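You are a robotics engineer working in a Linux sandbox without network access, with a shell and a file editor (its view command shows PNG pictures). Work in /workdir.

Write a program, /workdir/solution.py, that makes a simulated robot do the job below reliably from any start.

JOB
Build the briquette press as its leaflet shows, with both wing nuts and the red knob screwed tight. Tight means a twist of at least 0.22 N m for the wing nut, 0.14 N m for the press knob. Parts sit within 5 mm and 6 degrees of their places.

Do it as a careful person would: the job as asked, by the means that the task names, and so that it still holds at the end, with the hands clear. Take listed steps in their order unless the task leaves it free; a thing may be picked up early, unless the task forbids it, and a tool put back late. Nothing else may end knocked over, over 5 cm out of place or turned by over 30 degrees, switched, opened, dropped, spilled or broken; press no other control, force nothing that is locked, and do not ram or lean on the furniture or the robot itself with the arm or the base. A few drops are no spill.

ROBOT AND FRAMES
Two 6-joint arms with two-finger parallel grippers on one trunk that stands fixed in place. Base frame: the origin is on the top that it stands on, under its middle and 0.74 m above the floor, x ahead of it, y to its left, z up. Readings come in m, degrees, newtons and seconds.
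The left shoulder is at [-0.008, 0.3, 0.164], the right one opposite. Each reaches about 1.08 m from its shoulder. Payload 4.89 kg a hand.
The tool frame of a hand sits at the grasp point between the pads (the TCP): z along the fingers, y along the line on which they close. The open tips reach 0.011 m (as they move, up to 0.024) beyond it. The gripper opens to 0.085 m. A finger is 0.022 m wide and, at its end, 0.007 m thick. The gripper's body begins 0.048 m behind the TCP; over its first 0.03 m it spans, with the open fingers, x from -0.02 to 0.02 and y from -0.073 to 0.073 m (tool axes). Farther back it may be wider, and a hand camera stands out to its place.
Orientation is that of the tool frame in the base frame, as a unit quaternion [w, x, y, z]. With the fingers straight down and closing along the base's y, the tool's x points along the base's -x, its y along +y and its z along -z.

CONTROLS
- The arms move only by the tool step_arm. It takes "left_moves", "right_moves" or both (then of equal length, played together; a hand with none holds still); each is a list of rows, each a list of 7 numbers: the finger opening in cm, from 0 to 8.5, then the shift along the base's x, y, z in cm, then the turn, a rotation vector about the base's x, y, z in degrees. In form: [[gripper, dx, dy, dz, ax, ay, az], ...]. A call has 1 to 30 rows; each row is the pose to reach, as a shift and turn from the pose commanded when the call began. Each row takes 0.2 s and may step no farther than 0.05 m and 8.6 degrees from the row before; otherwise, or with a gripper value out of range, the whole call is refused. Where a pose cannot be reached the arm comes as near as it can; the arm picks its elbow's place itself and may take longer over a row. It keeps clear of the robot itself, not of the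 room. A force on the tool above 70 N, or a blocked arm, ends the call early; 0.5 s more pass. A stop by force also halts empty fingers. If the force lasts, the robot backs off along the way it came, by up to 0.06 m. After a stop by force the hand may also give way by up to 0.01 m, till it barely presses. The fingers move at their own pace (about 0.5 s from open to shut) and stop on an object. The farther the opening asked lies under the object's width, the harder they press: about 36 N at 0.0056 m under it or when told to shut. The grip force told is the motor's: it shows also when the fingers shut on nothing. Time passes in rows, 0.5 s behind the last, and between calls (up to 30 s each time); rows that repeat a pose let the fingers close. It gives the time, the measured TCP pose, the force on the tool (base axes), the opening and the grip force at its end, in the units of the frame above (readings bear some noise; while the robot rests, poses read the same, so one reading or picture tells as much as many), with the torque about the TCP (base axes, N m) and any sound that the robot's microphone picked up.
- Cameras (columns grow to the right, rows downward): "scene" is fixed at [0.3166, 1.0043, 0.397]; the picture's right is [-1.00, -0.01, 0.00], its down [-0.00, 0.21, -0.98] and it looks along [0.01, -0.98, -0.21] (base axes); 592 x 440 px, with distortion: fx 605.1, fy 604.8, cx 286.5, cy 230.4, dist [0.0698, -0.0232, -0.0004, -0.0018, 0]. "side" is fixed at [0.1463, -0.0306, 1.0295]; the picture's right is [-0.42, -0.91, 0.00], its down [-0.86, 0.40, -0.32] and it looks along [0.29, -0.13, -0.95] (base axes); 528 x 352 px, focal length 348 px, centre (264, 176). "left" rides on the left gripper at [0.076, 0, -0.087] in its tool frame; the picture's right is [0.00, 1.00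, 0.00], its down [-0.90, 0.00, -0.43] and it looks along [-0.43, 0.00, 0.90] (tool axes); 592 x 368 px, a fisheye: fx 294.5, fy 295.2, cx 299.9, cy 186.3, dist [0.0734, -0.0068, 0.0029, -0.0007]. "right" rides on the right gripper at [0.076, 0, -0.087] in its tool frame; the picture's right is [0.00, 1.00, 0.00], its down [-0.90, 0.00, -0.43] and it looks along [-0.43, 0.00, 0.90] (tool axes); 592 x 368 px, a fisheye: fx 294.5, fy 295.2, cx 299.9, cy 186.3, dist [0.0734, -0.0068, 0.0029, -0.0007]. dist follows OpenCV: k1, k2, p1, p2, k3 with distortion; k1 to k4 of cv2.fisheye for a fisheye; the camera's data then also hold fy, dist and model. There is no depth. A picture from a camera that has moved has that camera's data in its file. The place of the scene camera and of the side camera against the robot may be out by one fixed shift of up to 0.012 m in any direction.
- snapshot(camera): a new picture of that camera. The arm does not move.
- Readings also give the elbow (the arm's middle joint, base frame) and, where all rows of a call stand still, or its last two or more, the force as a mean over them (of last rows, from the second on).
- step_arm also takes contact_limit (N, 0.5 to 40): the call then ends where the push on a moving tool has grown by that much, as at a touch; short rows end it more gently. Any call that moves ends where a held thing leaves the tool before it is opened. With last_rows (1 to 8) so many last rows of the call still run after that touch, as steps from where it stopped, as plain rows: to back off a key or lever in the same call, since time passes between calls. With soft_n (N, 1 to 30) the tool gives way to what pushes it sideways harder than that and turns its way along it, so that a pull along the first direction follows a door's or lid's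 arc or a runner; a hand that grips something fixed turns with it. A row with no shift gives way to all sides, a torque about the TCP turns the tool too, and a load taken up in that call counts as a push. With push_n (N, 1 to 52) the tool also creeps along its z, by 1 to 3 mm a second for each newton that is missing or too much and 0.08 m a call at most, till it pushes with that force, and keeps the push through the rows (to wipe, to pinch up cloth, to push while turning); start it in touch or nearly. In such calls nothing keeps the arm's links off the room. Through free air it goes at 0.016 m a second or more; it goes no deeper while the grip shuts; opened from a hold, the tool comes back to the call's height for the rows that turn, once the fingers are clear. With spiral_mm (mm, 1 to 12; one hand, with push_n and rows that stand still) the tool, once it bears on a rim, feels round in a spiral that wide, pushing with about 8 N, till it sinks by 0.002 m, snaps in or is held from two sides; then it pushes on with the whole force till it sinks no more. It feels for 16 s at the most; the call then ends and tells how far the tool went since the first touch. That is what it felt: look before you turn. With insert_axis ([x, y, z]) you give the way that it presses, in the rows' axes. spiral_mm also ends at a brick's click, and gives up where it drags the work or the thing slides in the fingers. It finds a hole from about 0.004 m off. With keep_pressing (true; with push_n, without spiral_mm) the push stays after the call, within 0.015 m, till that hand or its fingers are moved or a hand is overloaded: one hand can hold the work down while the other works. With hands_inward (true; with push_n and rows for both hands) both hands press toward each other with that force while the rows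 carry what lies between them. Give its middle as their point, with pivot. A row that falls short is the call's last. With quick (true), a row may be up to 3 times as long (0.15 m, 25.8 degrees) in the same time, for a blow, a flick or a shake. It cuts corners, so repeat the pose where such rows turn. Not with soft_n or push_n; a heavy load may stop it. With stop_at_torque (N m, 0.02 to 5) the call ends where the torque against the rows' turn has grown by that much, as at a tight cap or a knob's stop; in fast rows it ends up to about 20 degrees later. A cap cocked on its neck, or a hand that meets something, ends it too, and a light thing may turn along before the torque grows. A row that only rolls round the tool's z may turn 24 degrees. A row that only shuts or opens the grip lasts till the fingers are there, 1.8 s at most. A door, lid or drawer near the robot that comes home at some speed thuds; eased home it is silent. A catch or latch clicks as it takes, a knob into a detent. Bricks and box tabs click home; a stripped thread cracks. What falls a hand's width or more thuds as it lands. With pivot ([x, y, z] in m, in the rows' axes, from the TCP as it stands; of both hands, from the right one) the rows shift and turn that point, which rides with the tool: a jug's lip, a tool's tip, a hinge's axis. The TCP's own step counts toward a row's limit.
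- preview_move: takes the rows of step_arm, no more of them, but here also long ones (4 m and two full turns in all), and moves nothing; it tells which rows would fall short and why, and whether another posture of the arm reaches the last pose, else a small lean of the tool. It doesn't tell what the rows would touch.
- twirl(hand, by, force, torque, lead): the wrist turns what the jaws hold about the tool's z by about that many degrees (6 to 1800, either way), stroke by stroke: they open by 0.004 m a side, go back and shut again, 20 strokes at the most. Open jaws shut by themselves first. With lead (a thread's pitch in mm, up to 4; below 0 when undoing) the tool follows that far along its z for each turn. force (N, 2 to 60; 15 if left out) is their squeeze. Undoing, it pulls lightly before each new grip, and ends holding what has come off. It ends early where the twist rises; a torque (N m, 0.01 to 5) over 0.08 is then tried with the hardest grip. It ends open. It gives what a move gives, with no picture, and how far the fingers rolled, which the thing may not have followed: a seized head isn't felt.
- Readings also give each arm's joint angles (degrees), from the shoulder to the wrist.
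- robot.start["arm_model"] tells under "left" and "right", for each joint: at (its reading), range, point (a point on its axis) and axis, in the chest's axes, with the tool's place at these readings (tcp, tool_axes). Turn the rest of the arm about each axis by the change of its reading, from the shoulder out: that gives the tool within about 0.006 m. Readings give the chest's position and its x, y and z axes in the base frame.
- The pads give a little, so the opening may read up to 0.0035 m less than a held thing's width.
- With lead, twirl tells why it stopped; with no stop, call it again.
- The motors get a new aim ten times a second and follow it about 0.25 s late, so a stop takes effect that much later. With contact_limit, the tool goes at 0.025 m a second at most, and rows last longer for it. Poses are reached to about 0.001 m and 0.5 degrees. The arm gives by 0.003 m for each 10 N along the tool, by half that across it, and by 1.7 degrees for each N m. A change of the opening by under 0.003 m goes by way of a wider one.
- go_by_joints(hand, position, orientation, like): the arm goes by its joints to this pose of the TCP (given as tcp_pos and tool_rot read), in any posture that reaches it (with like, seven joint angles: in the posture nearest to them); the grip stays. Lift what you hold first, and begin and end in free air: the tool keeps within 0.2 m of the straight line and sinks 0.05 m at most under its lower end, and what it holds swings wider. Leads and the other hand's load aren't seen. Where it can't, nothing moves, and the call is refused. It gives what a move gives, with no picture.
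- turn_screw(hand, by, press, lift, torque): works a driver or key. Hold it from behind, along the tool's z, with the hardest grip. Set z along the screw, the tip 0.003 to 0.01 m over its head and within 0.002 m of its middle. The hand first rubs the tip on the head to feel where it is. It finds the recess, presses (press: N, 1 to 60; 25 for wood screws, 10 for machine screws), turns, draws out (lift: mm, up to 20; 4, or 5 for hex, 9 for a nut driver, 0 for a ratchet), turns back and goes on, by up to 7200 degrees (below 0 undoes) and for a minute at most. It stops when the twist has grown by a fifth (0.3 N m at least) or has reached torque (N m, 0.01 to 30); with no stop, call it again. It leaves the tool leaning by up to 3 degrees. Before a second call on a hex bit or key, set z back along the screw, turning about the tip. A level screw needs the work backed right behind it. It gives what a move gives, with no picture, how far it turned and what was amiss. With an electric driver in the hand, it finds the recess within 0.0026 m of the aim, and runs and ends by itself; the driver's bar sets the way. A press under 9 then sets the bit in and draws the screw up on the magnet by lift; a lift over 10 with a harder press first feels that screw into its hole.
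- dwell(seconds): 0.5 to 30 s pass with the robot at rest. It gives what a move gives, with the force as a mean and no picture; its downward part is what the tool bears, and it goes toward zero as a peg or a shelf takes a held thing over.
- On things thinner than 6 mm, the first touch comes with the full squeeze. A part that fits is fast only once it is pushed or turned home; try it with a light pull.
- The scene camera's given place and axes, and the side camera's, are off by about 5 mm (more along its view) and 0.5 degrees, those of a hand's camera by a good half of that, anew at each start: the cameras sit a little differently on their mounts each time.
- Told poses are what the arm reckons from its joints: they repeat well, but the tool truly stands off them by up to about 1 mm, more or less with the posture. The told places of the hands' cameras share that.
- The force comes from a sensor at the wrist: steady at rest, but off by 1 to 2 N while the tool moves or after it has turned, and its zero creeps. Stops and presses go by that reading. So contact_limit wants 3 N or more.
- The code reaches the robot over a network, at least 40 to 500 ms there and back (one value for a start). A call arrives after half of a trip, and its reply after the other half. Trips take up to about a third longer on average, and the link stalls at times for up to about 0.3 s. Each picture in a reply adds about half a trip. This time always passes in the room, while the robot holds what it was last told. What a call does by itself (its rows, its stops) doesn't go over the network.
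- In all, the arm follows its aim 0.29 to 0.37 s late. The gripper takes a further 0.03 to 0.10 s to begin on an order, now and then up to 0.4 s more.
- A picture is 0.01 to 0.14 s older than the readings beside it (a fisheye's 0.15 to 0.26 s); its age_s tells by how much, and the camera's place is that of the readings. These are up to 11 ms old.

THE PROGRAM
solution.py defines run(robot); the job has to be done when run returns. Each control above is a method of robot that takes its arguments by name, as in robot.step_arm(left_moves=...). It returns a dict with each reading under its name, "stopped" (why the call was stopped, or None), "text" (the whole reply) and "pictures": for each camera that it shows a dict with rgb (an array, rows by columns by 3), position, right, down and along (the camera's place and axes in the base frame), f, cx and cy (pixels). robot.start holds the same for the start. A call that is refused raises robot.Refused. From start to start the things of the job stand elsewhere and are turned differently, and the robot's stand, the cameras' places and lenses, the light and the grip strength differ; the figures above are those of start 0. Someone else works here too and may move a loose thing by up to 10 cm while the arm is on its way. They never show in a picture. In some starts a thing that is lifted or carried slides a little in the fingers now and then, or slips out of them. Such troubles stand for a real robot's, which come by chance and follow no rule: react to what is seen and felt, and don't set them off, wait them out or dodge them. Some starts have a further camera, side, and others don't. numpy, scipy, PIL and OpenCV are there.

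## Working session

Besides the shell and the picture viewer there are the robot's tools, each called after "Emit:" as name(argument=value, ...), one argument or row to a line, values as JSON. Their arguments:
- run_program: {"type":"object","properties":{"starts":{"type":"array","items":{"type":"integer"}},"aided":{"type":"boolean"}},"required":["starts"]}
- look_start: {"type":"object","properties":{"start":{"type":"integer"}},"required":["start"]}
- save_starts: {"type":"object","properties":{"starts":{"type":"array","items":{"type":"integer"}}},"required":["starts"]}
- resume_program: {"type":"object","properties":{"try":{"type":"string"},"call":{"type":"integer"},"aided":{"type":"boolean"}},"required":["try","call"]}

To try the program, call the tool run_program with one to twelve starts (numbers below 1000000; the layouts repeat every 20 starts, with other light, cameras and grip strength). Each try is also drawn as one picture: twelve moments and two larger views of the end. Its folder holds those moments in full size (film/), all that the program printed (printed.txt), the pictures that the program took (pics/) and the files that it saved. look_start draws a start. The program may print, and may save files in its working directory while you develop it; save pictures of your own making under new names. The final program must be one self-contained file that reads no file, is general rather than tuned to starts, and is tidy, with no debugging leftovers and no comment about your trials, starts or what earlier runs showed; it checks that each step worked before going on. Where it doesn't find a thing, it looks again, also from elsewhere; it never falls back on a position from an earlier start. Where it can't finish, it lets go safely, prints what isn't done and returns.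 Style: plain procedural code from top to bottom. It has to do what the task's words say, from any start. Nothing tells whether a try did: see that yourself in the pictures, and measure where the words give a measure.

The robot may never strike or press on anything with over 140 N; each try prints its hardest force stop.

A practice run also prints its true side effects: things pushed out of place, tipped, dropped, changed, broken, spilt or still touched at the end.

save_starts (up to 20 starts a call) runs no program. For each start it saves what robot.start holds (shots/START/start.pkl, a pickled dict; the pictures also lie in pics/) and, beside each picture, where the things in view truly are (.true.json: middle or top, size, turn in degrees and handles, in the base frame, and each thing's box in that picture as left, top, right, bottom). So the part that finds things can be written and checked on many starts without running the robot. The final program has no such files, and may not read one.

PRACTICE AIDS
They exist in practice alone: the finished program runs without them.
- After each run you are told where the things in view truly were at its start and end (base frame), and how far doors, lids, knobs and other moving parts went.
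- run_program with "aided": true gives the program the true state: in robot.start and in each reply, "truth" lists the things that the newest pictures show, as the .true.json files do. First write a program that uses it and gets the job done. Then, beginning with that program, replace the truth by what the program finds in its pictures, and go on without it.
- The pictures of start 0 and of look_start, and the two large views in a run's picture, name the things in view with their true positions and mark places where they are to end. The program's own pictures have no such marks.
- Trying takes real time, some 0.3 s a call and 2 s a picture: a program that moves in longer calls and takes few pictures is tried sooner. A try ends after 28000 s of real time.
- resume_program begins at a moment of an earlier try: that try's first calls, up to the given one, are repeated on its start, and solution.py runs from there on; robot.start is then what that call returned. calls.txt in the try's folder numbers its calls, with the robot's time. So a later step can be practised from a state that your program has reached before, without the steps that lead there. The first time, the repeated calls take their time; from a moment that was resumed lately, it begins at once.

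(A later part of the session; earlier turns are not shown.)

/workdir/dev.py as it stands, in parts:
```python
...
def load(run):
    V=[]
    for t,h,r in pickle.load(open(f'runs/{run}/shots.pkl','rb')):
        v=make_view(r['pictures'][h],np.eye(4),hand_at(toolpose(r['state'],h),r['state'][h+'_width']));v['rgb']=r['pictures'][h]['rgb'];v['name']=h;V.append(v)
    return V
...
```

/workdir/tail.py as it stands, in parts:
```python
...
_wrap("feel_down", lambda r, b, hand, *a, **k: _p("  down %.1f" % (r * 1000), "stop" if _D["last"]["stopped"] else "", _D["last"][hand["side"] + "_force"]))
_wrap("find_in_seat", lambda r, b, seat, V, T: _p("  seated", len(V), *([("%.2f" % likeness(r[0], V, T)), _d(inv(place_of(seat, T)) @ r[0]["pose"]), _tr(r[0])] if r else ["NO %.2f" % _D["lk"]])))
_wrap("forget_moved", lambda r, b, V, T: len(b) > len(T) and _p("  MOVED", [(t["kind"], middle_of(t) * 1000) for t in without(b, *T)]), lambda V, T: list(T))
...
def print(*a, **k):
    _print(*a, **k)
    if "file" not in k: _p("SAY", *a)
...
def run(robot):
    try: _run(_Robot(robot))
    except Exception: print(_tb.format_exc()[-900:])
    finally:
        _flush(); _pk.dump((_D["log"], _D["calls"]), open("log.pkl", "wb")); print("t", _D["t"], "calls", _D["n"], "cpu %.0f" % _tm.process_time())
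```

Emit:
run_program(
  starts=[1,6,14,16],
  aided=true,
)

```text
start 1: the program ran to its end; ended at 1944 s after 1326 calls; force stops 0; side effects: none; picture: runs/015_start1/film.png
truly, at the start (base frame, m): press base middle [0.386, -0.132, 0.054], turned -97.0 degrees; core pin middle [0.536, 0.097, 0.055], turned -110.0 degrees; ejector disc middle [0.273, 0.066, 0.008], turned -100.0 degrees; press pipe middle [0.332, 0.149, 0.038], turned -79.0 degrees; hollow plunger middle [0.501, -0.257, 0.056], turned -87.0 degrees; core pin middle [0.521, 0.055, 0.055], turned -110.0 degrees; ejector disc middle [0.215, 0.114, 0.008], turned -97.0 degrees; press pipe middle [0.43, 0.081, 0.038], turned -79.0 degrees; hollow plunger middle [0.33, -0.323, 0.056], turned -84.0 degrees; core pin middle [0.506, 0.014, 0.055], turned -110.0 degrees; ejector disc middle [0.34, 0.047, 0.008], turned -101.0 degrees; press pipe middle [0.425, 0.159, 0.038], turned -55.0 degrees; hollow plunger middle [0.408, -0.398, 0.056], turned -81.0 degrees; guide plate middle [0.257, -0.138, 0.017], turned -83.0 degrees; press bar middle [0.52, -0.131, 0.016], turned -95.0 degrees; wing nut middle [0.155, -0.315, 0.013], turned -48.0 degrees
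truly, at the end (base frame, m): press base middle [0.276, -0.19, 0.054], turned -30.0 degrees; core pin middle [0.22, -0.157, 0.054], turned -47.0 degrees; ejector disc middle [0.276, -0.19, 0.032], turned -60.0 degrees; press pipe middle [0.276, -0.19, 0.062], turned -40.0 degrees; hollow plunger middle [0.22, -0.158, 0.096], turned -107.0 degrees; core pin middle [0.276, -0.19, 0.054], turned -50.0 degrees; ejector disc middle [0.22, -0.157, 0.032], turned -6.0 degrees; press pipe middle [0.331, -0.221, 0.062], turned -10.0 degrees; hollow plunger middle [0.113, -0.5, 0.017], turned -130.0 degrees; core pin middle [0.332, -0.222, 0.054], turned -62.0 degrees; ejector disc middle [0.331, -0.222, 0.032], turned -85.0 degrees; press pipe middle [0.221, -0.157, 0.062], turned -4.0 degrees; hollow plunger middle [0.277, -0.191, 0.096], turned 30.0 degrees; guide plate middle [0.276, -0.189, 0.094], turned -30.0 degrees; press bar middle [0.36, 0.141, 0.016], turned -30.0 degrees; wing nut middle [0.177, -0.133, 0.112], turned 62.0 degrees
Trouble with a disc: the fingers did not close on it.
Trouble with a plunger: the arm fell short.
Trouble putting it back: the arm fell short.
Trouble with a plunger: a part is not where it was seen before.
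~~~~~~~^^^^^^^^^^^^^^^
  File "solution.py", line 1618, in f
    r = g(*a, **k)
  File "solution.py", line 1572, in build_press
    if not keep_trying(fit_part, hands, seat, things):
           ~~~~~~~~~~~^^^^^^^^^^^^^^^^^^^^^^^^^^^^^^^
  File "solution.py", line 1555, in keep_trying
    search(hands[1], things, trouble_at)
    ~~~~~~^^^^^^^^^^^^^^^^^^^^^^^^^^^^^^
  File "solution.py", line 1232, in search
    take_stock(views, things)
    ~~~~~~~~~~^^^^^^^^^^^^^^^
  File "solution.py", line 1618, in f
    r = g(*a, **k)
  File "solution.py", line 1216, in take_stock
    things += [part for part in find_in_seat(seat, views, things, heights)
                                ~~~~~~~~~~~~^^^^^^^^^^^^^^^^^^^^^^^^^^^^^^
  File "solution.py", line 1619, in f
    if after: after(r, b, *a, **k)
              ~~~~~^^^^^^^^^^^^^^^
TypeError: <lambda>() takes 5 positional arguments but 6 were given

t 1944.1 calls 1326 cpu 90

start 6: the program ran to its end; ended at 434 s after 222 calls; force stops 0; side effects: none; picture: runs/015_start6/film.png
truly, at the start (base frame, m): press base middle [0.403, -0.129, 0.054], turned -92.0 degrees; core pin middle [0.527, 0.143, 0.055], turned -96.0 degrees; ejector disc middle [0.262, 0.054, 0.008], turned -79.0 degrees; press pipe middle [0.348, 0.166, 0.038], turned -74.0 degrees; hollow plunger middle [0.315, -0.318, 0.056], turned -101.0 degrees; core pin middle [0.522, 0.099, 0.055], turned -96.0 degrees; ejector disc middle [0.187, 0.143, 0.008], turned -72.0 degrees; press pipe middle [0.391, 0.083, 0.038], turned -71.0 degrees; hollow plunger middle [0.429, -0.418, 0.056], turned -73.0 degrees; core pin middle [0.517, 0.055, 0.055], turned -96.0 degrees; ejector disc middle [0.329, 0.071, 0.008], turned -93.0 degrees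; press pipe middle [0.446, 0.153, 0.038], turned -84.0 degrees; hollow plunger middle [0.414, -0.324, 0.056], turned -75.0 degrees; guide plate middle [0.246, -0.12, 0.017], turned -87.0 degrees; press bar middle [0.523, -0.159, 0.016], turned -87.0 degrees; wing nut middle [0.18, -0.282, 0.013], turned -71.0 degrees
truly, at the end (base frame, m): press base middle [0.408, -0.147, 0.054], turned -89.0 degrees; core pin middle [0.406, -0.083, 0.054], turned -100.0 degrees; ejector disc middle [0.408, -0.147, 0.032], turned -108.0 degrees; press pipe middle [0.407, -0.083, 0.062], turned -92.0 degrees; hollow plunger middle [0.315, -0.318, 0.056], turned -101.0 degrees; core pin middle [0.408, -0.147, 0.054], turned -109.0 degrees; ejector disc middle [0.406, -0.083, 0.032], turned -103.0 degrees; press pipe middle [0.409, -0.211, 0.062], turned -77.0 degrees; hollow plunger middle [0.429, -0.418, 0.056], turned -73.0 degrees; core pin middle [0.409, -0.211, 0.054], turned -102.0 degrees; ejector disc middle [0.41, -0.211, 0.032], turned -83.0 degrees; press pipe middle [0.408, -0.147, 0.062], turned -107.0 degrees; hollow plunger middle [0.414, -0.324, 0.056], turned -75.0 degrees; guide plate middle [0.408, -0.146, 0.094], turned -89.0 degrees; press bar middle [0.36, 0.115, 0.016], turned 0.0 degrees; wing nut middle [0.405, -0.033, 0.12], turned -28.0 degrees
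Trouble with a nut: it left the fingers.
~~~~~~~^^^^^^^^^^^^^^^
  File "solution.py", line 1618, in f
    r = g(*a, **k)
  File "solution.py", line 1572, in build_press
    if not keep_trying(fit_part, hands, seat, things):
           ~~~~~~~~~~~^^^^^^^^^^^^^^^^^^^^^^^^^^^^^^^
  File "solution.py", line 1555, in keep_trying
    search(hands[1], things, trouble_at)
    ~~~~~~^^^^^^^^^^^^^^^^^^^^^^^^^^^^^^
  File "solution.py", line 1232, in search
    take_stock(views, things)
    ~~~~~~~~~~^^^^^^^^^^^^^^^
  File "solution.py", line 1618, in f
    r = g(*a, **k)
  File "solution.py", line 1216, in take_stock
    things += [part for part in find_in_seat(seat, views, things, heights)
                                ~~~~~~~~~~~~^^^^^^^^^^^^^^^^^^^^^^^^^^^^^^
  File "solution.py", line 1619, in f
    if after: after(r, b, *a, **k)
              ~~~~~^^^^^^^^^^^^^^^
TypeError: <lambda>() takes 5 positional arguments but 6 were given

t 433.2 calls 222 cpu 46

start 14: the program ran to its end; ended at 467 s after 224 calls; force stops 0; side effects: none; picture: runs/015_start14/film.png
truly, at the start (base frame, m): press base middle [0.399, -0.112, 0.054], turned -91.0 degrees; core pin middle [0.513, 0.095, 0.055], turned -108.0 degrees; ejector disc middle [0.185, 0.062, 0.008], turned -97.0 degrees; press pipe middle [0.337, 0.162, 0.038], turned -80.0 degrees; hollow plunger middle [0.32, -0.228, 0.056], turned -86.0 degrees; core pin middle [0.5, 0.053, 0.055], turned -108.0 degrees; ejector disc middle [0.241, 0.148, 0.008], turned -87.0 degrees; press pipe middle [0.412, 0.085, 0.038], turned -99.0 degrees; hollow plunger middle [0.487, -0.307, 0.056], turned -64.0 degrees; core pin middle [0.487, 0.012, 0.055], turned -108.0 degrees; ejector disc middle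 [0.3, 0.097, 0.008], turned -84.0 degrees; press pipe middle [0.459, 0.17, 0.038], turned -83.0 degrees; hollow plunger middle [0.407, -0.401, 0.056], turned -53.0 degrees; guide plate middle [0.222, -0.143, 0.017], turned -93.0 degrees; press bar middle [0.514, -0.13, 0.016], turned -83.0 degrees; wing nut middle [0.275, -0.355, 0.013], turned -88.0 degrees
truly, at the end (base frame, m): press base middle [0.402, -0.128, 0.054], turned -86.0 degrees; core pin middle [0.398, -0.064, 0.054], turned -106.0 degrees; ejector disc middle [0.402, -0.128, 0.032], turned -131.0 degrees; press pipe middle [0.403, -0.127, 0.062], turned -106.0 degrees; hollow plunger middle [0.32, -0.228, 0.056], turned -86.0 degrees; core pin middle [0.402, -0.128, 0.054], turned -105.0 degrees; ejector disc middle [0.398, -0.064, 0.032], turned -113.0 degrees; press pipe middle [0.406, -0.192, 0.062], turned -96.0 degrees; hollow plunger middle [0.487, -0.307, 0.056], turned -64.0 degrees; core pin middle [0.407, -0.192, 0.054], turned -119.0 degrees; ejector disc middle [0.407, -0.192, 0.032], turned -91.0 degrees; press pipe middle [0.399, -0.064, 0.062], turned -89.0 degrees; hollow plunger middle [0.407, -0.401, 0.056], turned -53.0 degrees; guide plate middle [0.403, -0.127, 0.094], turned -86.0 degrees; press bar middle [0.336, 0.14, 0.016], turned -1.0 degrees; wing nut middle [0.394, -0.014, 0.12], turned -33.0 degrees
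Trouble with a nut: it left the fingers.
~~~~~~~^^^^^^^^^^^^^^^
  File "solution.py", line 1618, in f
    r = g(*a, **k)
  File "solution.py", line 1572, in build_press
    if not keep_trying(fit_part, hands, seat, things):
           ~~~~~~~~~~~^^^^^^^^^^^^^^^^^^^^^^^^^^^^^^^
  File "solution.py", line 1555, in keep_trying
    search(hands[1], things, trouble_at)
    ~~~~~~^^^^^^^^^^^^^^^^^^^^^^^^^^^^^^
  File "solution.py", line 1232, in search
    take_stock(views, things)
    ~~~~~~~~~~^^^^^^^^^^^^^^^
  File "solution.py", line 1618, in f
    r = g(*a, **k)
  File "solution.py", line 1216, in take_stock
    things += [part for part in find_in_seat(seat, views, things, heights)
                                ~~~~~~~~~~~~^^^^^^^^^^^^^^^^^^^^^^^^^^^^^^
  File "solution.py", line 1619, in f
    if after: after(r, b, *a, **k)
              ~~~~~^^^^^^^^^^^^^^^
TypeError: <lambda>() takes 5 positional arguments but 6 were given

t 466.6 calls 224 cpu 46

start 16: the program ran to its end; ended at 509 s after 233 calls; force stops 0; side effects: none; picture: runs/015_start16/film.png
truly, at the start (base frame, m): press base middle [0.393, -0.112, 0.054], turned -85.0 degrees; core pin middle [0.529, 0.161, 0.055], turned -93.0 degrees; ejector disc middle [0.197, 0.047, 0.008], turned -111.0 degrees; press pipe middle [0.349, 0.121, 0.038], turned -86.0 degrees; hollow plunger middle [0.477, -0.313, 0.056], turned -59.0 degrees; core pin middle [0.527, 0.117, 0.055], turned -93.0 degrees; ejector disc middle [0.135, 0.068, 0.008], turned -71.0 degrees; press pipe middle [0.499, -0.001, 0.038], turned -75.0 degrees; hollow plunger middle [0.374, -0.449, 0.056], turned -75.0 degrees; core pin middle [0.525, 0.073, 0.055], turned -93.0 degrees; ejector disc middle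 [0.283, 0.078, 0.008], turned -85.0 degrees; press pipe middle [0.415, 0.175, 0.038], turned -86.0 degrees; hollow plunger middle [0.382, -0.319, 0.056], turned -54.0 degrees; guide plate middle [0.25, -0.146, 0.017], turned -79.0 degrees; press bar middle [0.53, -0.173, 0.016], turned -88.0 degrees; wing nut middle [0.215, -0.321, 0.013], turned -88.0 degrees
truly, at the end (base frame, m): press base middle [0.385, -0.118, 0.054], turned -80.0 degrees; core pin middle [0.374, -0.054, 0.054], turned -90.0 degrees; ejector disc middle [0.385, -0.118, 0.032], turned -144.0 degrees; press pipe middle [0.385, -0.118, 0.062], turned -107.0 degrees; hollow plunger middle [0.477, -0.313, 0.056], turned -59.0 degrees; core pin middle [0.385, -0.117, 0.054], turned -100.0 degrees; ejector disc middle [0.375, -0.055, 0.032], turned -99.0 degrees; press pipe middle [0.396, -0.181, 0.062], turned -55.0 degrees; hollow plunger middle [0.374, -0.449, 0.056], turned -75.0 degrees; core pin middle [0.395, -0.181, 0.054], turned -110.0 degrees; ejector disc middle [0.396, -0.181, 0.032], turned -77.0 degrees; press pipe middle [0.375, -0.055, 0.062], turned -97.0 degrees; hollow plunger middle [0.382, -0.319, 0.056], turned -54.0 degrees; guide plate middle [0.386, -0.117, 0.094], turned -80.0 degrees; press bar middle [0.361, 0.141, 0.016], turned 0.0 degrees; wing nut middle [0.366, -0.005, 0.12], turned -81.0 degrees
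Trouble with a pin: it left the fingers.
Trouble with a nut: it left the fingers.
~~~~~~~^^^^^^^^^^^^^^^
  File "solution.py", line 1618, in f
    r = g(*a, **k)
  File "solution.py", line 1572, in build_press
    if not keep_trying(fit_part, hands, seat, things):
           ~~~~~~~~~~~^^^^^^^^^^^^^^^^^^^^^^^^^^^^^^^
  File "solution.py", line 1555, in keep_trying
    search(hands[1], things, trouble_at)
    ~~~~~~^^^^^^^^^^^^^^^^^^^^^^^^^^^^^^
  File "solution.py", line 1232, in search
    take_stock(views, things)
    ~~~~~~~~~~^^^^^^^^^^^^^^^
  File "solution.py", line 1618, in f
    r = g(*a, **k)
  File "solution.py", line 1216, in take_stock
    things += [part for part in find_in_seat(seat, views, things, heights)
                                ~~~~~~~~~~~~^^^^^^^^^^^^^^^^^^^^^^^^^^^^^^
  File "solution.py", line 1619, in f
    if after: after(r, b, *a, **k)
              ~~~~~^^^^^^^^^^^^^^^
TypeError: <lambda>() takes 5 positional arguments but 6 were given

t 508.2 calls 233 cpu 50
```

```bash
cd /workdir; sed -i 's/lambda r, b, seat, V, T: _p("  seated"/lambda r, b, seat, V, T, *a: _p("  seated"/; s/format_exc()\[-900:\]/format_exc()[-400:]/' tail.py; for s in 6 ; do grep -A40 "PICK . nut" runs/015_start$s/log.txt | cut -c1-200; done; echo; grep -A200 "PICK . nut" runs/015_start1/log.txt | cut -c1-230 | head -60; cat > calls.py <<'E'
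import pickle,sys,numpy as np
np.set_printoptions(suppress=True,precision=1,linewidth=200)
L,C=pickle.load(open(f'runs/{sys.argv[1]}/log.pkl','rb'))
for n,k,kw,r in C:
    if int(sys.argv[2])<=n<=int(sys.argv[3]):
        h='left' if 'left_moves' in kw or kw.get('camera')=='left' else 'right' if k!='dwell' else h
        rows=kw.get(h+'_moves')
        if h+'_tcp_pos' not in r: print(n,k);continue
        print(n,r['clock'],h[0],(len(rows),np.round(rows[-1],2).tolist()) if rows else k,{a[:8]:b for a,b in kw.items() if 'moves' not in a} or '',np.array(r[h+'_tcp_pos'])*1000,'roll',r[h+'_joint angles'][-1],'w%.1f'%(r[h+'_width']*1000),'F',r[h+'_force'],'T',r[h+'_wrist_torque'][2],(r['stopped'] or '')[:30])
E
python calls.py 015_start6 204 216
```

```text
[201 381] PICK l nut [ 179.5 -281.4    0. ] tilt 0 lean 0 cost 8.1 w 18
[203 387]   seen 1.16 [-1.4  0.4  0.   0.   0.   0.3] truth-est [ 0.5  0.8 -0.1] tilt 0
[205 393]   down -0.1  [0.0, -1.3, 0.7]
[206 394] picked True w 18.0
[208 399]   in hand 1.29 [-0.1 -0.4  0.7 -0.   0.   0. ] truth-est [-0.7  1.2  0.6] tilt 0
[208 399]   base True 1.14 [-1.1  0.   0.1]
[210 403]   down 2.7 stop [-0.2, 0.1, 0.7]
[211 405]    ! step_arm stopped in row 6 (left hand): the held thing left the tool {}
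[211 405] SAY Trouble with a nut: it left the fingers.
[222 433]   base True 1.06 [-16.   -4.6   3.2]
[222 433] SAY ~~~~~~~^^^^^^^^^^^^^^^
  File "solution.py", line 1618, in f
    r = g(*a, **k)
  File "solution.py", line 1572, in build_press
    if not keep_trying(fit_part, hands, seat, things):
           ~~~~~~~~~~~^^^^^^^^^^^^^^^^^^^^^^^^^^^^^^^
  File "solution.py", line 1555, in keep_trying
    search(hands[1], things, trouble_at)
    ~~~~~~^^^^^^^^^^^^^^^^^^^^^^^^^^^^^^
  File "solution.py", line 1232, in search
    take_stock(views, things)
    ~~~~~~~~~~^^^^^^^^^^^^^^^
  File "solution.py", line 1618, in f
    r = g(*a, **k)
  File "solution.py", line 1216, in take_stock
    things += [part for part in find_in_seat(seat, views, things, heights)
                                ~~~~~~~~~~~~^^^^^^^^^^^^^^^^^^^^^^^^^^^^^^
  File "solution.py", line 1619, in f
    if after: after(r, b, *a, **k)
              ~~~~~^^^^^^^^^^^^^^^
TypeError: <lambda>() takes 5 positional arguments but 6 were given

[222 433] SAY t 433.2 calls 222 cpu 46

[224 408] PICK l nut [ 156.  -315.6    0. ] tilt 0 lean 0 cost 8.5 w 42
[226 416]   seen 1.30 [1.1 0.5 0.  0.  0.  0.5] truth-est [ 0.1  0.1 -0. ] tilt 0
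[228 422]   down -0.1  [0.2, 0.1, 0.1]
[229 423] picked True w 42.1
[231 426]   in hand 1.36 [-1.   0.1  1.4  0.   0.1 -0. ] truth-est [0.1 1.5 0.5] tilt 1
[233 429]   down 2.2 stop [-0.6, 0.7, 1.1]
[237 432] PICK l nut [ 168. -148.    0.] tilt 0 lean 0 cost 5.9 w 18
[239 439]   seen 1.19 [-0.1 -1.1  0.   0.   0.  -0.5] truth-est [-0.6  0.2 -0.1] tilt 0
[241 445]   down 0.1  [0.2, 0.6, -0.1]
[242 446] picked True w 17.9
[244 451]   in hand 1.12 [-0.2  0.3  0.3  0.  -0.1 -0. ] truth-est [ 0.2 -0.   0. ] tilt 1
[244 451]   base True 1.12 [ 0.3  0.7 -0. ]
[246 454]   down 3.2 stop [0.5, 0.0, 0.3]
[250 462]   thread True -2.4
[253 468]    ! step_arm stopped in row 5 (left hand): the torque grew by the amount asked {}
[288 511]   tighten False [0.11, 0.1, 0.1, 0.09, 0.09, 0.13, 0.14, 0.14, 0.14, 0.14, 0.15, 0.17, 0.17, 0.16, 0.17, 0.17, 0.19, 0.19, 0.19, 0.18, 0.18, 0.2, 0.19, 0.19, 0.2, 0.2, 0.21, 0.19, 0.2, 0.22, 0.2, 0.23, 0.22, 0.22, 0.23] 
[291 518]    ! step_arm stopped in row 5 (left hand): the torque grew by the amount asked {}
[326 561]   tighten False [0.09, 0.09, 0.09, 0.09, 0.08, 0.13, 0.13, 0.14, 0.14, 0.17, 0.16, 0.15, 0.17, 0.16, 0.17, 0.17, 0.16, 0.2, 0.18, 0.19, 0.19, 0.2, 0.2, 0.2, 0.18, 0.21, 0.2, 0.2, 0.21, 0.23, 0.21, 0.22, 0.23, 0.22, 0.22]
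[329 568]    ! step_arm stopped in row 5 (left hand): the torque grew by the amount asked {}
[364 611]   tighten False [0.09, 0.09, 0.09, 0.09, 0.09, 0.12, 0.12, 0.13, 0.13, 0.14, 0.14, 0.15, 0.15, 0.15, 0.16, 0.16, 0.16, 0.17, 0.18, 0.17, 0.19, 0.19, 0.2, 0.19, 0.2, 0.21, 0.22, 0.2, 0.21, 0.23, 0.23, 0.23, 0.22, 0.23, 0.
[367 617]    ! step_arm stopped in row 6 (left hand): the torque grew by the amount asked {}
[402 661]   tighten False [0.09, 0.09, 0.1, 0.09, 0.1, 0.12, 0.14, 0.14, 0.15, 0.15, 0.15, 0.17, 0.16, 0.17, 0.18, 0.19, 0.19, 0.19, 0.19, 0.2, 0.21, 0.2, 0.22, 0.21, 0.21, 0.22, 0.22, 0.22, 0.23, 0.23, 0.23, 0.26, 0.25, 0.25, 0.2
[405 668]    ! step_arm stopped in row 6 (left hand): the torque grew by the amount asked {}
[440 711]   tighten False [0.1, 0.11, 0.09, 0.1, 0.1, 0.13, 0.14, 0.14, 0.14, 0.13, 0.16, 0.17, 0.16, 0.17, 0.17, 0.18, 0.18, 0.18, 0.19, 0.19, 0.19, 0.2, 0.22, 0.2, 0.22, 0.21, 0.23, 0.23, 0.22, 0.23, 0.23, 0.22, 0.23, 0.25, 0.26
[443 718]    ! step_arm stopped in row 6 (left hand): the torque grew by the amount asked {}
[478 762]   tighten False [0.1, 0.11, 0.11, 0.12, 0.11, 0.14, 0.14, 0.16, 0.16, 0.16, 0.15, 0.18, 0.16, 0.19, 0.18, 0.19, 0.19, 0.19, 0.2, 0.21, 0.21, 0.22, 0.21, 0.21, 0.23, 0.22, 0.24, 0.24, 0.24, 0.25, 0.24, 0.25, 0.26, 0.26, 0
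[481 769]    ! step_arm stopped in row 6 (left hand): the torque grew by the amount asked {}
[516 813]   tighten False [0.09, 0.09, 0.09, 0.09, 0.09, 0.13, 0.14, 0.14, 0.14, 0.14, 0.15, 0.16, 0.16, 0.16, 0.17, 0.17, 0.18, 0.17, 0.18, 0.19, 0.2, 0.19, 0.18, 0.22, 0.21, 0.22, 0.21, 0.21, 0.21, 0.21, 0.22, 0.23, 0.23, 0.23, 
[519 819]    ! step_arm stopped in row 6 (left hand): the torque grew by the amount asked {}
[554 863]   tighten False [0.08, 0.08, 0.08, 0.08, 0.08, 0.14, 0.13, 0.15, 0.15, 0.15, 0.15, 0.15, 0.15, 0.16, 0.17, 0.18, 0.18, 0.18, 0.18, 0.19, 0.19, 0.21, 0.2, 0.2, 0.22, 0.2, 0.2, 0.21, 0.22, 0.22, 0.22, 0.23, 0.23, 0.24, 0.2
[558 871]    ! step_arm stopped in row 5 (left hand): the torque grew by the amount asked {}
[593 915]   tighten False [0.1, 0.08, 0.09, 0.09, 0.1, 0.11, 0.13, 0.13, 0.13, 0.15, 0.13, 0.14, 0.15, 0.17, 0.17, 0.17, 0.18, 0.18, 0.17, 0.18, 0.18, 0.18, 0.18, 0.2, 0.19, 0.19, 0.21, 0.21, 0.21, 0.21, 0.2, 0.22, 0.2, 0.21, 0.22
[596 922]    ! step_arm stopped in row 5 (left hand): the torque grew by the amount asked {}
[631 965]   tighten False [0.1, 0.08, 0.08, 0.09, 0.09, 0.12, 0.13, 0.14, 0.16, 0.15, 0.17, 0.16, 0.18, 0.17, 0.16, 0.18, 0.19, 0.18, 0.19, 0.18, 0.2, 0.19, 0.2, 0.2, 0.21, 0.21, 0.22, 0.22, 0.22, 0.22, 0.23, 0.23, 0.23, 0.23, 0.2
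[634 972]    ! step_arm stopped in row 5 (left hand): the torque grew by the amount asked {}
[669 1015]   tighten False [0.1, 0.08, 0.09, 0.07, 0.09, 0.13, 0.13, 0.14, 0.13, 0.15, 0.15, 0.16, 0.16, 0.17, 0.17, 0.18, 0.17, 0.19, 0.19, 0.2, 0.19, 0.2, 0.2, 0.21, 0.2, 0.21, 0.23, 0.22, 0.22, 0.22, 0.22, 0.24, 0.24, 0.25, 0.2
[672 1021]    ! step_arm stopped in row 5 (left hand): the torque grew by the amount asked {}
[716 1075]   tighten False [0.05, 0.05, 0.06, 0.06, 0.07, 0.21, 0.22, 0.26, 0.28, 0.31, 0.29, 0.33, 0.35, 0.31, 0.3, 0.39, 0.41, 0.28, 0.22, 0.2, 0.42, 0.26, 0.23, 0.2, 0.36, 0.41, 0.24, 0.27, 0.2, 0.37, 0.38, 0.36, 0.34, 0.35, 0.
[717 1077]    ! step_arm stopped in row 4 (left hand): the torque grew by the amount asked {}
[733 1096]   tighten True [0.04, 0.01, -0.07, -0.08, -0.02, -0.02, 0.19, 0.24, 0.31, 0.13, 0.21, 0.18, 0.38, 0.28, 0.31, 0.26] z 125.5
[736 1098]   base True 1.13 [ 0.1 -0.1  0.8]
[736 1098]   seated 1 0.66 [ 0.1  0.3  0.   0.   0.  -0.4] truth-est [-0.2 -0.  -0.1] tilt 0
[738 1098] PICK l nut [ 336.9 -439.6    0. ] tilt 0 lean 10 cost 5.6 w 18
[740 1107]   seen 1.36 [1.2 0.8 0.  0.  0.  0.1] truth-est [ 61.4 420.   99. ] tilt 0
[742 1112]   down 0.1  [0.2, 0.5, 0.2]
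[743 1114] picked True w 17.2
[745 1119]   in hand 1.31 [ 0.2  0.2  0.5 -0.   0.1 -0. ] truth-est [204.7 152.7  79.9] tilt 0
[747 1122]   down 2.8 stop [0.2, 0.5, 0.7]
[751 1126] PICK l nut [ 192. -172.    0.] tilt 0 lean 0 cost 4.3 w 18
[753 1132]   seen 1.27 [-0.1 -0.3  0.   0.   0.  -0.8] truth-est [205.3 153.   99. ] tilt 0
[755 1138]   down 0.0  [0.1, -0.5, 0.2]
[756 1139] picked True w 17.9
[758 1143]   in hand 1.21 [ 0.2  0.4 -0.2  0.  -0.   0. ] truth-est [ 22.6 227.1 -25.6] tilt 0
[758 1143]   base True 1.13 [ 0.1 -0.3 -0.1]
[760 1146]   down 3.5 stop [0.0, 0.8, 0.7]
[764 1154]   thread True -2.5
[767 1161]    ! step_arm stopped in row 6 (left hand): the torque grew by the amount asked {}
[802 1205]   tighten False [0.09, 0.07, 0.08, 0.07, 0.08, 0.13, 0.13, 0.14, 0.13, 0.15, 0.16, 0.16, 0.16, 0.16, 0.17, 0.16, 0.17, 0.16, 0.18, 0.17, 0.18, 0.18, 0.19, 0.19, 0.19, 0.18, 0.2, 0.19, 0.19, 0.18, 0.19, 0.19, 0.19, 0.21,
[805 1210]    ! step_arm stopped in row 5 (left hand): the torque grew by the amount asked {}
[840 1254]   tighten False [0.09, 0.09, 0.09, 0.09, 0.09, 0.12, 0.14, 0.15, 0.14, 0.14, 0.16, 0.16, 0.16, 0.16, 0.17, 0.16, 0.16, 0.18, 0.17, 0.18, 0.21, 0.18, 0.19, 0.21, 0.21, 0.2, 0.21, 0.21, 0.2, 0.21, 0.23, 0.23, 0.23, 0.23, 
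204 389.0 l (2, [2.9, 0.03, -0.18, -1.0, -0.23, -0.12, 0.23])  [ 179.3 -282.2  103. ] roll -1.6 w29.3 F [0.3, -0.4, -0.4] T -0.01 
205 393.1 l (16, [2.9, 0.02, -0.06, -7.59, -0.23, -0.12, 0.23]) {'contact_': 5} [ 179.9 -283.3   27. ] roll -1.6 w29.3 F [0.0, -1.3, 0.7] T 0.01 
206 394.3 l (1, [0.0, 0.0, 0.0, 0.0, 0.0, 0.0, 0.0])  [ 179.9 -283.3   26.9] roll -1.6 w18.0 F [-0.3, -0.9, 0.5] T 0.0 
207 399.3 l (19, [0.0, 22.76, 26.82, 12.41, -0.05, 0.26, 39.07])  [407.4 -15.  151. ] roll 5.5 w18.0 F [-0.1, -0.4, 0.9] T 0.0 
208 snapshot
209 401.0 l (2, [0.0, 0.01, -0.07, -0.83, 0.23, 0.01, 0.03])  [408.1 -15.9 142.8] roll 5.5 w18.0 F [0.5, -0.4, 0.2] T 0.0 
210 402.6 l (3, [0.0, -0.06, 0.02, -1.21, 0.23, 0.01, 0.03]) {'contact_': 7} [407.9 -16.1 133.4] roll 5.6 w18.0 F [-0.2, 0.1, 0.7] T 0.01 stopped in row 3 (left hand): 
211 404.9 l (6, [0.0, 0.0, 0.0, -0.0, 0.0, 0.0, 124.39]) {'push_n': 4} [406.5 -13.  130.4] roll 127.5 w0.0 F [0.6, 3.4, 2.1] T 0.02 stopped in row 6 (left hand): 
212 406.2 l (1, [1.1, 0.0, 0.0, 0.0, 0.0, 0.0, 0.0])  [406.3 -13.  130.3] roll 127.4 w10.7 F [-0.2, 2.4, 2.2] T 0.02 
213 408.4 l (7, [1.1, 0.0, 0.0, 11.47, 0.0, 0.0, 0.0])  [406.  -12.8 245.2] roll 127.4 w10.7 F [0.5, 2.2, 0.0] T 0.01 
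214 412.3 l (15, [1.1, 13.4, 43.27, 17.89, -0.51, -0.13, -90.0])  [540.  419.7 424.1] roll -16.1 w10.7 F [-1.3, 0.9, 0.6] T -0.02 
215 414.9 l (9, [1.1, -11.23, 30.87, 0.0, 0.33, 0.12, 39.77])  [427.7 728.9 423.7] roll -16.2 w10.7 F [-0.9, 0.9, 0.5] T 0.02 
216 421.8 r (30, [6.9, 89.57, 23.92, -0.01, -0.0, -0.31, 150.34])  [ 539.7 -420.4  424.3] roll -16.2 w69.6 F [1.4, 2.3, 0.1] T -0.05 
```

```bash
cd /workdir && ls runs/013_start0; grep -A300 "PICK . nut" runs/015_start1/log.txt | grep -v "tighten False\|torque grew" | cut -c1-200 | sed -n '30,75p'; python calls.py 015_start1 246 262 | cut -c1-200;  python calls.py 015_start1 286 293 | cut -c1-200
```

```text
calls.txt
film
film.png
log.pkl
log.txt
pics
printed.txt
solution.py
[760 1146]   down 3.5 stop [0.0, 0.8, 0.7]
[764 1154]   thread True -2.5
[1262 1808]   tighten True [0.03, 0.0, 0.01, 0.0, -0.08, 0.08, 0.03, 0.04, 0.19, 0.25, 0.35, 0.24, 0.27, 0.21, 0.37, 0.26, 0.39, 0.22] z 124.1
[1265 1810]   base True 1.12 [-68.9 104.3  66.2]
[1265 1810]   seated 1 1.35 [ 0.5 -0.3  0.   0.   0.   6.9] truth-est [-197.8  113.3   -0.1] tilt 0
[1267 1810] PICK l plunger [ 331.2 -323.9    0. ] tilt 0 lean 0 cost 4.4 w 34
[1269 1818]   seen 0.85 [-0.9  0.6  0.   0.   0.   0. ] truth-est [-0.6  0.3  0. ] tilt 0
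[1271 1824]   down -0.1  [-0.4, -0.1, 0.0]
[1272 1826] picked True w 34.3
[1274 1830]   in hand 0.64 [-7.2 -0.6  0.6  0.  -4.8 -0. ] truth-est [  1.6  -3.3 -22.8] tilt 9
[1274 1830]   base True 1.16 [-0.  -0.5 -0.2]
[1275 1832] SAY Trouble with a plunger: the arm fell short.
[1276 1836] SAY Trouble putting it back: the arm fell short.
[1287 1865]   base True 1.21 [-0.7  0.2 -0. ]
[1287 1865]   stock 3 cpu 2 {} []
[1289 1865] PICK r plunger [ 502.1 -257.6    0. ] tilt 0 lean 0 cost 5.5 w 34
[1291 1875]   seen 1.21 [-0.3 -0.2  0.   0.   0.   0. ] truth-est [-1.1  0.7  0. ] tilt 0
[1293 1880]   down -0.3  [0.5, 0.1, -0.2]
[1294 1882] picked True w 34.1
[1296 1888]   in hand 0.99 [-1.  -0.6  0.1  0.  -0.2 -0. ] truth-est [-1.1  0.6  0.6] tilt 0
[1296 1888]   base True 1.20 [-0.2 -0.3  0. ]
[1298 1894]   down 4.0 stop [-0.6, 0.0, 0.6]
[1301 1897]   base True 1.20 [-0.2  0.2  0. ]
[1301 1897]   seated 1 1.19 [ 0.7  0.2 -0.   0.1 -0.1 -0. ] truth-est [-0.7  0.8  0. ] tilt 0
[1303 1897] PICK r plunger [ 406.9 -396.1    0. ] tilt 0 lean 0 cost 8.0 w 34
[1305 1904]   seen 0.93 [ 2.5 -2.9  0.   0.   0.  -0. ] truth-est [-1.6  1.   0. ] tilt 0
[1307 1909]   down -0.1  [0.2, 0.0, 0.2]
[1308 1911] picked True w 34.1
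[1310 1916]   in hand 1.00 [ 1.1 -0.4  1.1  0.   0.7 -0. ] truth-est [-0.8 -1.   1.5] tilt 0
[1310 1916]   base True 1.21 [-0.1  0.  -0.1]
[1312 1923]   down 3.1 stop [0.3, -0.1, 0.4]
[1315 1926]   base True 1.21 [0.3 0.1 0. ]
[1315 1926]   seated 1 1.18 [-0.6  0.3 -0.  -0.2 -0.3  0. ] truth-est [-0.   0.5  0. ] tilt 0
[1317 1926] PICK r plunger [ 409.8 -399.4    0. ] tilt 0 lean 0 cost 4.9 w 34
[1319 1930]   seen 0.00 [0.1 1.3 0.  0.  0.  0. ] truth-est [-133.2  207.1   40. ] tilt 0
[1319 1930] SAY Trouble with a plunger: a part is not where it was seen before.
[1326 1944]   base True 1.12 [-0.1  0.  -0.1]
[1326 1944] SAY ~~~~~~~^^^^^^^^^^^^^^^
  File "solution.py", line 1618, in f
    r = g(*a, **k)
  File "solution.py", line 1572, in build_press
    if not keep_trying(fit_part, hands, seat, things):
           ~~~~~~~~~~~^^^^^^^^^^^^^^^^^^^^^^^^^^^^^^^
  File "solution.py", line 1555, in keep_trying
    search(hands[1], things, trouble_at)
    ~~~~~~^^^^^^^^^^^^^^^^^^^^^^^^^^^^^^
246 453.9 l (3, [0.0, -0.04, 0.03, -1.17, 0.47, -0.1, 0.23]) {'contact_': 7} [398.6 -19.7 133.7] roll 72.1 w17.9 F [0.5, 0.0, 0.3] T 0.0 stopped in row 3 (left hand): 
247 455.3 l (3, [0.0, 0.0, 0.0, -0.0, 0.0, 0.0, 57.88]) {'push_n': 4} [396.9 -20.4 132.5] roll 125.4 w29.6 F [-3.6, 0.5, 3.9] T -2.81 
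248 458.6 l (11, [0.0, 0.0, 0.0, -0.0, 0.0, 0.0, -240.0]) {'push_n': 5} [398.5 -19.2 131.2] roll -109.8 w16.9 F [-1.7, 4.0, 2.8] T 0.22 
249 460.4 l (5, [0.0, 0.0, 0.0, 0.5, 0.0, 0.0, 0.0]) {'contact_': 4} [398.5 -19.1 131.3] roll -110.0 w16.9 F [0.0, 0.3, 0.1] T -0.03 stopped in row 5 (left hand): 
250 461.6 l (2, [0.0, 0.0, -0.01, -0.01, 0.14, -0.08, 0.22])  [398.5 -19.2 131.3] roll -110.0 w16.9 F [1.1, 3.3, 0.3] T -0.02 
251 464.5 l (9, [5.3, 0.0, 0.0, -0.0, 0.0, 0.0, 180.0])  [398.2 -20.5 131.1] roll 69.9 w52.8 F [2.4, -1.1, -0.1] T -0.19 
252 465.7 l (1, [0.0, 0.0, 0.0, 0.0, 0.0, 0.0, 0.0])  [397.9 -20.  131.2] roll 70.0 w16.9 F [-0.7, 0.6, 0.6] T -0.18 
253 467.6 l (10, [0.0, 0.0, 0.0, -0.05, 0.0, 0.0, -179.98]) {'stop_at_': 0.12} [397.8 -19.3 130.8] roll -5.2 w16.9 F [-1.5, 1.2, 0.2] T 0.07 stopped in row 5 (left hand): 
254 468.9 l (1, [5.3, 0.0, 0.0, 0.0, 0.0, 0.0, 0.0])  [397.7 -19.2 130.8] roll -4.9 w52.8 F [-0.8, 0.3, 0.4] T 0.11 
255 470.3 l (1, [0.0, 0.0, 0.0, 0.0, 0.0, 0.0, 0.0])  [397.7 -19.2 131. ] roll -4.9 w16.9 F [-1.2, 0.6, 1.5] T 0.1 
256 471.5 l dwell {'seconds': 0.5} [397.7 -19.2 131. ] roll -4.9 w16.9 F [-1.1, 0.7, 1.5] T 0.1 
257 472.6 l dwell {'seconds': 0.5} [397.7 -19.2 131. ] roll -4.9 w16.9 F [-1.0, 0.6, 1.4] T 0.09 
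258 473.8 l dwell {'seconds': 0.5} [397.7 -19.2 131. ] roll -4.9 w16.9 F [-1.0, 0.8, 1.3] T 0.09 
259 475.1 l (2, [0.0, 0.0, 0.0, -0.0, 0.0, 0.0, -4.0])  [397.8 -19.2 131. ] roll -8.9 w16.9 F [-1.2, 0.5, -0.1] T 0.13 
260 476.3 l (2, [0.0, 0.0, 0.0, -0.0, 0.0, 0.0, -3.66])  [397.8 -19.2 131. ] roll -12.5 w16.9 F [-1.0, 0.0, 0.8] T 0.14 
261 477.6 l (2, [0.0, 0.0, 0.0, -0.0, 0.0, 0.0, -3.54])  [397.8 -19.2 131. ] roll -16.0 w16.9 F [-1.3, 0.9, 0.3] T 0.14 
262 478.8 l (2, [0.0, 0.0, 0.0, -0.0, 0.0, 0.0, -3.54])  [397.8 -19.2 131. ] roll -19.7 w16.9 F [-1.1, 0.7, -0.4] T 0.14 
286 508.7 l (2, [0.0, 0.0, 0.0, -0.0, 0.0, 0.0, -2.46])  [398.4 -19.1 130.8] roll -91.7 w16.9 F [1.7, -0.6, 0.5] T 0.22 
287 510.0 l (2, [0.0, 0.0, 0.0, -0.0, 0.0, 0.0, -2.58])  [398.4 -19.1 130.8] roll -94.2 w16.9 F [1.7, -1.1, 0.4] T 0.22 
288 511.2 l (2, [0.0, 0.0, 0.0, -0.0, 0.0, 0.0, -2.58])  [398.4 -19.2 130.8] roll -96.7 w16.9 F [1.8, -1.1, 0.4] T 0.23 
289 514.5 l (9, [5.3, 0.0, 0.0, -0.0, 0.0, 0.0, 180.0])  [397.6 -18.8 130.4] roll 83.0 w52.8 F [0.1, -0.8, -0.1] T -0.02 
290 515.9 l (1, [0.0, 0.0, 0.0, 0.0, 0.0, 0.0, 0.0])  [398.1 -19.3 130.8] roll 83.1 w16.9 F [2.4, -2.1, 0.7] T -0.03 
291 517.8 l (11, [0.0, 0.0, 0.0, -0.07, 0.0, 0.0, -193.08]) {'stop_at_': 0.12} [398.2 -19.5 130.6] roll 21.7 w16.9 F [-1.2, 0.8, 0.4] T 0.06 stopped in row 5 (left hand): 
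292 519.0 l (1, [5.3, 0.0, 0.0, 0.0, 0.0, 0.0, 0.0])  [398.2 -19.5 130.6] roll 22.6 w52.8 F [-1.1, 0.8, -0.3] T 0.09 
293 520.5 l (1, [0.0, 0.0, 0.0, 0.0, 0.0, 0.0, 0.0])  [398.2 -19.5 130.8] roll 22.6 w16.9 F [-1.4, 0.8, 0.4] T 0.09 
```

```bash
cd /workdir && sed -n '/^def screw_down/,/^# ---/p' runs/013_start0/solution.py; cat > t_tw.py <<'E'
import pickle,sys,numpy as np
import matplotlib
E
python -c "import matplotlib" ; python - <<'E'
import pickle,numpy as np
def show(run,a,b,h):
    L,C=pickle.load(open(f'runs/{run}/log.pkl','rb'));o=[]
    for n,k,kw,r in C:
        if a<=n<=b and h+'_width' in r:
            o.append('%s%.0f:%.2f'%('d' if k=='dwell' else 'o' if r[h+'_width']>.05 else 'S' if 'stop_at_torque' in kw else '',r[h+'_joint angles'][-1],r[h+'_wrist_torque'][2])+('(%.0fN)'%np.hypot(*r[h+'_force'][:2]) if np.hypot(*r[h+'_force'][:2])>2.5 else ''))
    print(run,' '.join(o))
    return C
C=show('015_start1',670,735,'left');show('015_start1',1160,1264,'left')
print([t for t in C[1264][3]['truth'] if t['name']=='wing nut'])
import re
print(''.join(l[:150] for l in open('runs/013_start0/log.txt') if 'tighten' in l or 'nut' in l or 'knob' in l))
E
```

```text
def screw_down(hand, kind):
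    """Runs the held part down its stud by half turns and tightens it."""
    first_turn = np.clip(posture(hand, hand["tool"])["roll"] + 120, 30, 270)
    play(hand, roll_rows(hand, -first_turn), push_n=5)
    for stroke in range(24):
        regrip(hand, 180)
        sink = PITCH / 2 if stroke < 2 * THREAD_LENGTH / PITCH - 1 else 0
        if play(hand, roll_rows(hand, -180, sink, stride=18), stop_at_torque=0.12) and tighten(hand, TWISTS[kind]):
            return
    raise Mishap("it turns without getting tight")


# ---------------------------------------------------------------- the job
015_start1 o138:-0.03 138:-0.04 S91:-0.07 o92:0.05 92:0.05 d92:0.06 d92:0.06 d92:0.07 89:0.21 86:0.22 84:0.26 83:0.28 81:0.31 80:0.29 79:0.33 78:0.35 77:0.31 76:0.30 75:0.39 74:0.41 d73:0.28 d73:0.22 d73:0.20 71:0.42 d71:0.26 d71:0.23 d71:0.20 69:0.36 68:0.41 d68:0.24 d68:0.27 d68:0.20 66:0.37 64:0.38 63:0.36 63:0.34 61:0.35 60:0.31 59:0.38 58:0.32 57:0.33 56:0.29 55:0.32 54:0.35 53:0.33 52:0.30 51:0.30 S20:-0.31 o22:0.04 22:0.01 d22:-0.07 d22:-0.08 d22:-0.02 18:-0.02 14:0.19 13:0.24 12:0.31 d12:0.13 d12:0.21 d12:0.18 11:0.38 d11:0.28 d11:0.31 d11:0.26 10:0.06 10:0.05
015_start1 26:0.16 23:0.15 20:0.15 16:0.17 13:0.18 10:0.18 7:0.17 4:0.20 2:0.19 -2:0.17 -5:0.20 -7:0.20 -10:0.20 -13:0.20 -16:0.20 -18:0.21 -21:0.20 -24:0.21 -26:0.23 -29:0.23 -31:0.22 -34:0.24 -36:0.23 -38:0.24 -40:0.25(3N) o140:-0.03 140:-0.02 S87:-0.06 o92:0.06 92:0.02 d92:0.03 d92:0.02 d92:0.02 88:0.21 86:0.23 85:0.25 83:0.30 83:0.25 81:0.30 80:0.28 79:0.33 78:0.35 77:0.28 76:0.37 d76:0.24 d76:0.21 d76:0.20 74:0.40 d74:0.28 d74:0.19 d74:0.20 73:0.37 d72:0.28 d72:0.23 d72:0.22 71:0.38 d71:0.27 d70:0.23 d70:0.22 69:0.37 d69:0.26 d69:0.25 d69:0.23 67:0.39 d67:0.26 d67:0.22 d67:0.21 65:0.36 64:0.39 d64:0.28 d64:0.23 d64:0.23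 63:0.33 62:0.35 61:0.32 60:0.28 59:0.31 58:0.33 57:0.32 56:0.31 55:0.29 54:0.29 53:0.30 52:0.30 S18:-0.21 o23:0.03 23:0.00 d23:0.01 d23:0.00 d23:-0.08 19:0.08 16:0.03 13:0.04 10:0.19 8:0.25 7:0.35 d7:0.24 d7:0.27 d7:0.21 6:0.37 d6:0.26 d6:0.39 d6:0.22 5:0.05 5:0.04
[{'name': 'wing nut', 'centre': [0.177, -0.133, 0.112], 'size': [0.042, 0.018, 0.026], 'yaw': 62.0, 'tilt': 0, 'foot_top_z': [0.099, 0.125]}]
[197 377] PICK nut [ 370.7 -326.6    0. ] tilt 0 lean 0 cost 4.5 w 18
[252 490]   tighten True [-0.03, -0.03, 0.16, 0.16, 0.24, 0.2, 0.25, 0.32] z 125.7
[255 493] PICK nut [ 200.  -368.5    0. ] tilt 0 lean 20 cost 7.2 w 18
[256 493] PICK nut [ 200.  -368.5    0. ] tilt 0 lean 30 cost 9.7 w 18
[268 522] PICK nut [ 168. -130.    0.] tilt 0 lean 0 cost 3.7 w 18
[326 640]   tighten True [0.01, -0.01, 0.17, 0.22, 0.22, 0.27, 0.28, 0.35] z 124.3
[383 740] PICK knob [ 353.1 -430.4    0. ] tilt 0 lean 0 cost 0.4 w 42
[431 846]   tighten True [0.01, 0.02, 0.17, 0.23] z 195.4
[436 854] SAY The press is built, with both wing nuts and the knob tight.
Traceback (most recent call last):
  File "<string>", line 1, in <module>
    import matplotlib
ModuleNotFoundError: No module named 'matplotlib'
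```

```bash
cd /workdir && cat > t_tw.py <<'E'
import pickle,numpy as np,sys
def show(run,a,b,h):
    L,C=pickle.load(open(f'runs/{run}/log.pkl','rb'));o=[]
    for n,k,kw,r in C:
        if a<=n<=b and h+'_width' in r:
            o.append('%s%.0f:%.2f'%('d' if k=='dwell' else 'o' if r[h+'_width']>.05 else ('S!' if r['stopped'] else 'S') if 'stop_at_torque' in kw else 'c' if 'contact_limit' in kw else 'p' if 'push_n' in kw else '',r[h+'_joint angles'][-1],r[h+'_wrist_torque'][2])+('(%.0fN)'%np.hypot(*r[h+'_force'][:2]) if np.hypot(*r[h+'_force'][:2])>2.5 else ''))
    print(run,' '.join(o))
    return C
if __name__=='__main__': show(sys.argv[1],int(sys.argv[2]),int(sys.argv[3]),sys.argv[4])
E
python t_tw.py 013_start0 203 254 right; python t_tw.py 013_start0 388 433 right; python t_tw.py 015_start1 0 10 left;python t_tw.py 015_start1 224 246 left; python t_tw.py 015_start1 11 60 right; python t_tw.py 015_start1 758 772 left
```

```text
013_start0 42:0.01 45:-0.01 45:-0.02 c45:-0.01 p120:0.02 o-61:0.02(3N) -61:0.03(3N) S120:-0.01(10N) o-61:0.00 -61:0.01 S120:-0.02(9N) o-61:-0.03 -61:-0.01 S120:-0.01(10N) o-61:-0.03 -61:-0.01 S120:-0.02(9N) o-61:0.00 -61:0.00 S120:-0.02(9N) o-61:0.00 -61:-0.02 S120:-0.01(9N) o-61:0.02 -61:0.02 S120:-0.01(9N) o-61:-0.01 -61:-0.01 S120:-0.03(10N) o-61:0.00 -61:-0.01 S120:0.01(9N) o-61:0.01 -61:0.00 S120:-0.02(9N) o-61:-0.02 -61:-0.02 S120:-0.01(6N) o-61:0.01 -61:0.00 S!59:-0.23(4N) o59:-0.03(4N) 59:-0.03(4N) 62:0.16(5N) 65:0.16(4N) 67:0.24(4N) 68:0.20(4N) 69:0.25(5N) 70:0.32(4N) 71:-0.04(4N) 71:-0.04(4N)
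013_start0 o-58:-0.01 -58:-0.01 -57:0.01 -57:-0.01 c-57:0.01 p120:-0.02(6N) o-60:0.01 -60:0.00 S120:0.01(7N) o-60:0.01 -60:0.00 S120:-0.02(6N) o-60:-0.01 -60:-0.01 S120:0.00(7N) o-60:0.00 -60:0.01 S120:-0.02(6N) o-60:0.00 -60:0.01 S120:-0.02(7N) o-60:-0.01 -60:-0.01 S120:0.00(6N) o-60:-0.01 -60:0.00 S120:0.00(5N) o-60:0.00 -60:0.03 S120:-0.03(6N) o-60:-0.01 -60:0.02 S120:-0.01(6N) o-60:-0.03 -60:-0.02 S120:-0.01(6N) o-60:0.00 -60:0.00 S!118:-0.06(6N) o-63:0.01 -62:0.02 -60:0.17 -59:0.23 o-58:0.00 o-58:0.00
015_start1 o45:-0.02 o-34:0.07 o14:0.02 o42:0.00 o106:-0.12
015_start1 o-66:0.15 o-66:0.15 o-65:0.00 -65:0.00 -54:-0.02 -54:-0.02 c-54:0.00 o-54:-0.01 o-54:-0.01 36:-0.09 36:-0.10 c35:0.01 35:0.00 72:-0.07 71:-0.09 c72:0.00
015_start1 o-39:0.01 o-39:0.01 o60:0.14(4N) o-7:0.04 o-21:0.00 o-88:-0.11(5N) o-95:-0.04(6N) o-30:-0.11(4N) o34:-0.01 o50:0.02 o108:0.13(4N) o22:0.02 21:0.02 21:0.01 c22:0.01 21:0.01 21:-0.01 21:0.03 22:0.03 c22:-0.01 22:-0.01 22:-0.02 24:-0.01 24:-0.02 c24:-0.01 24:-0.01 24:-0.03 20:-0.01 20:-0.02 c20:0.02 20:-0.01
015_start1 9:-0.02 c8:0.04 p127:-1.99 p-109:0.14 c-110:0.03 -110:-0.05 o71:-0.19 71:-0.19 S!-5:0.06 o-4:0.09 -4:0.07 d-4:0.08 d-4:0.07 d-4:0.08
```

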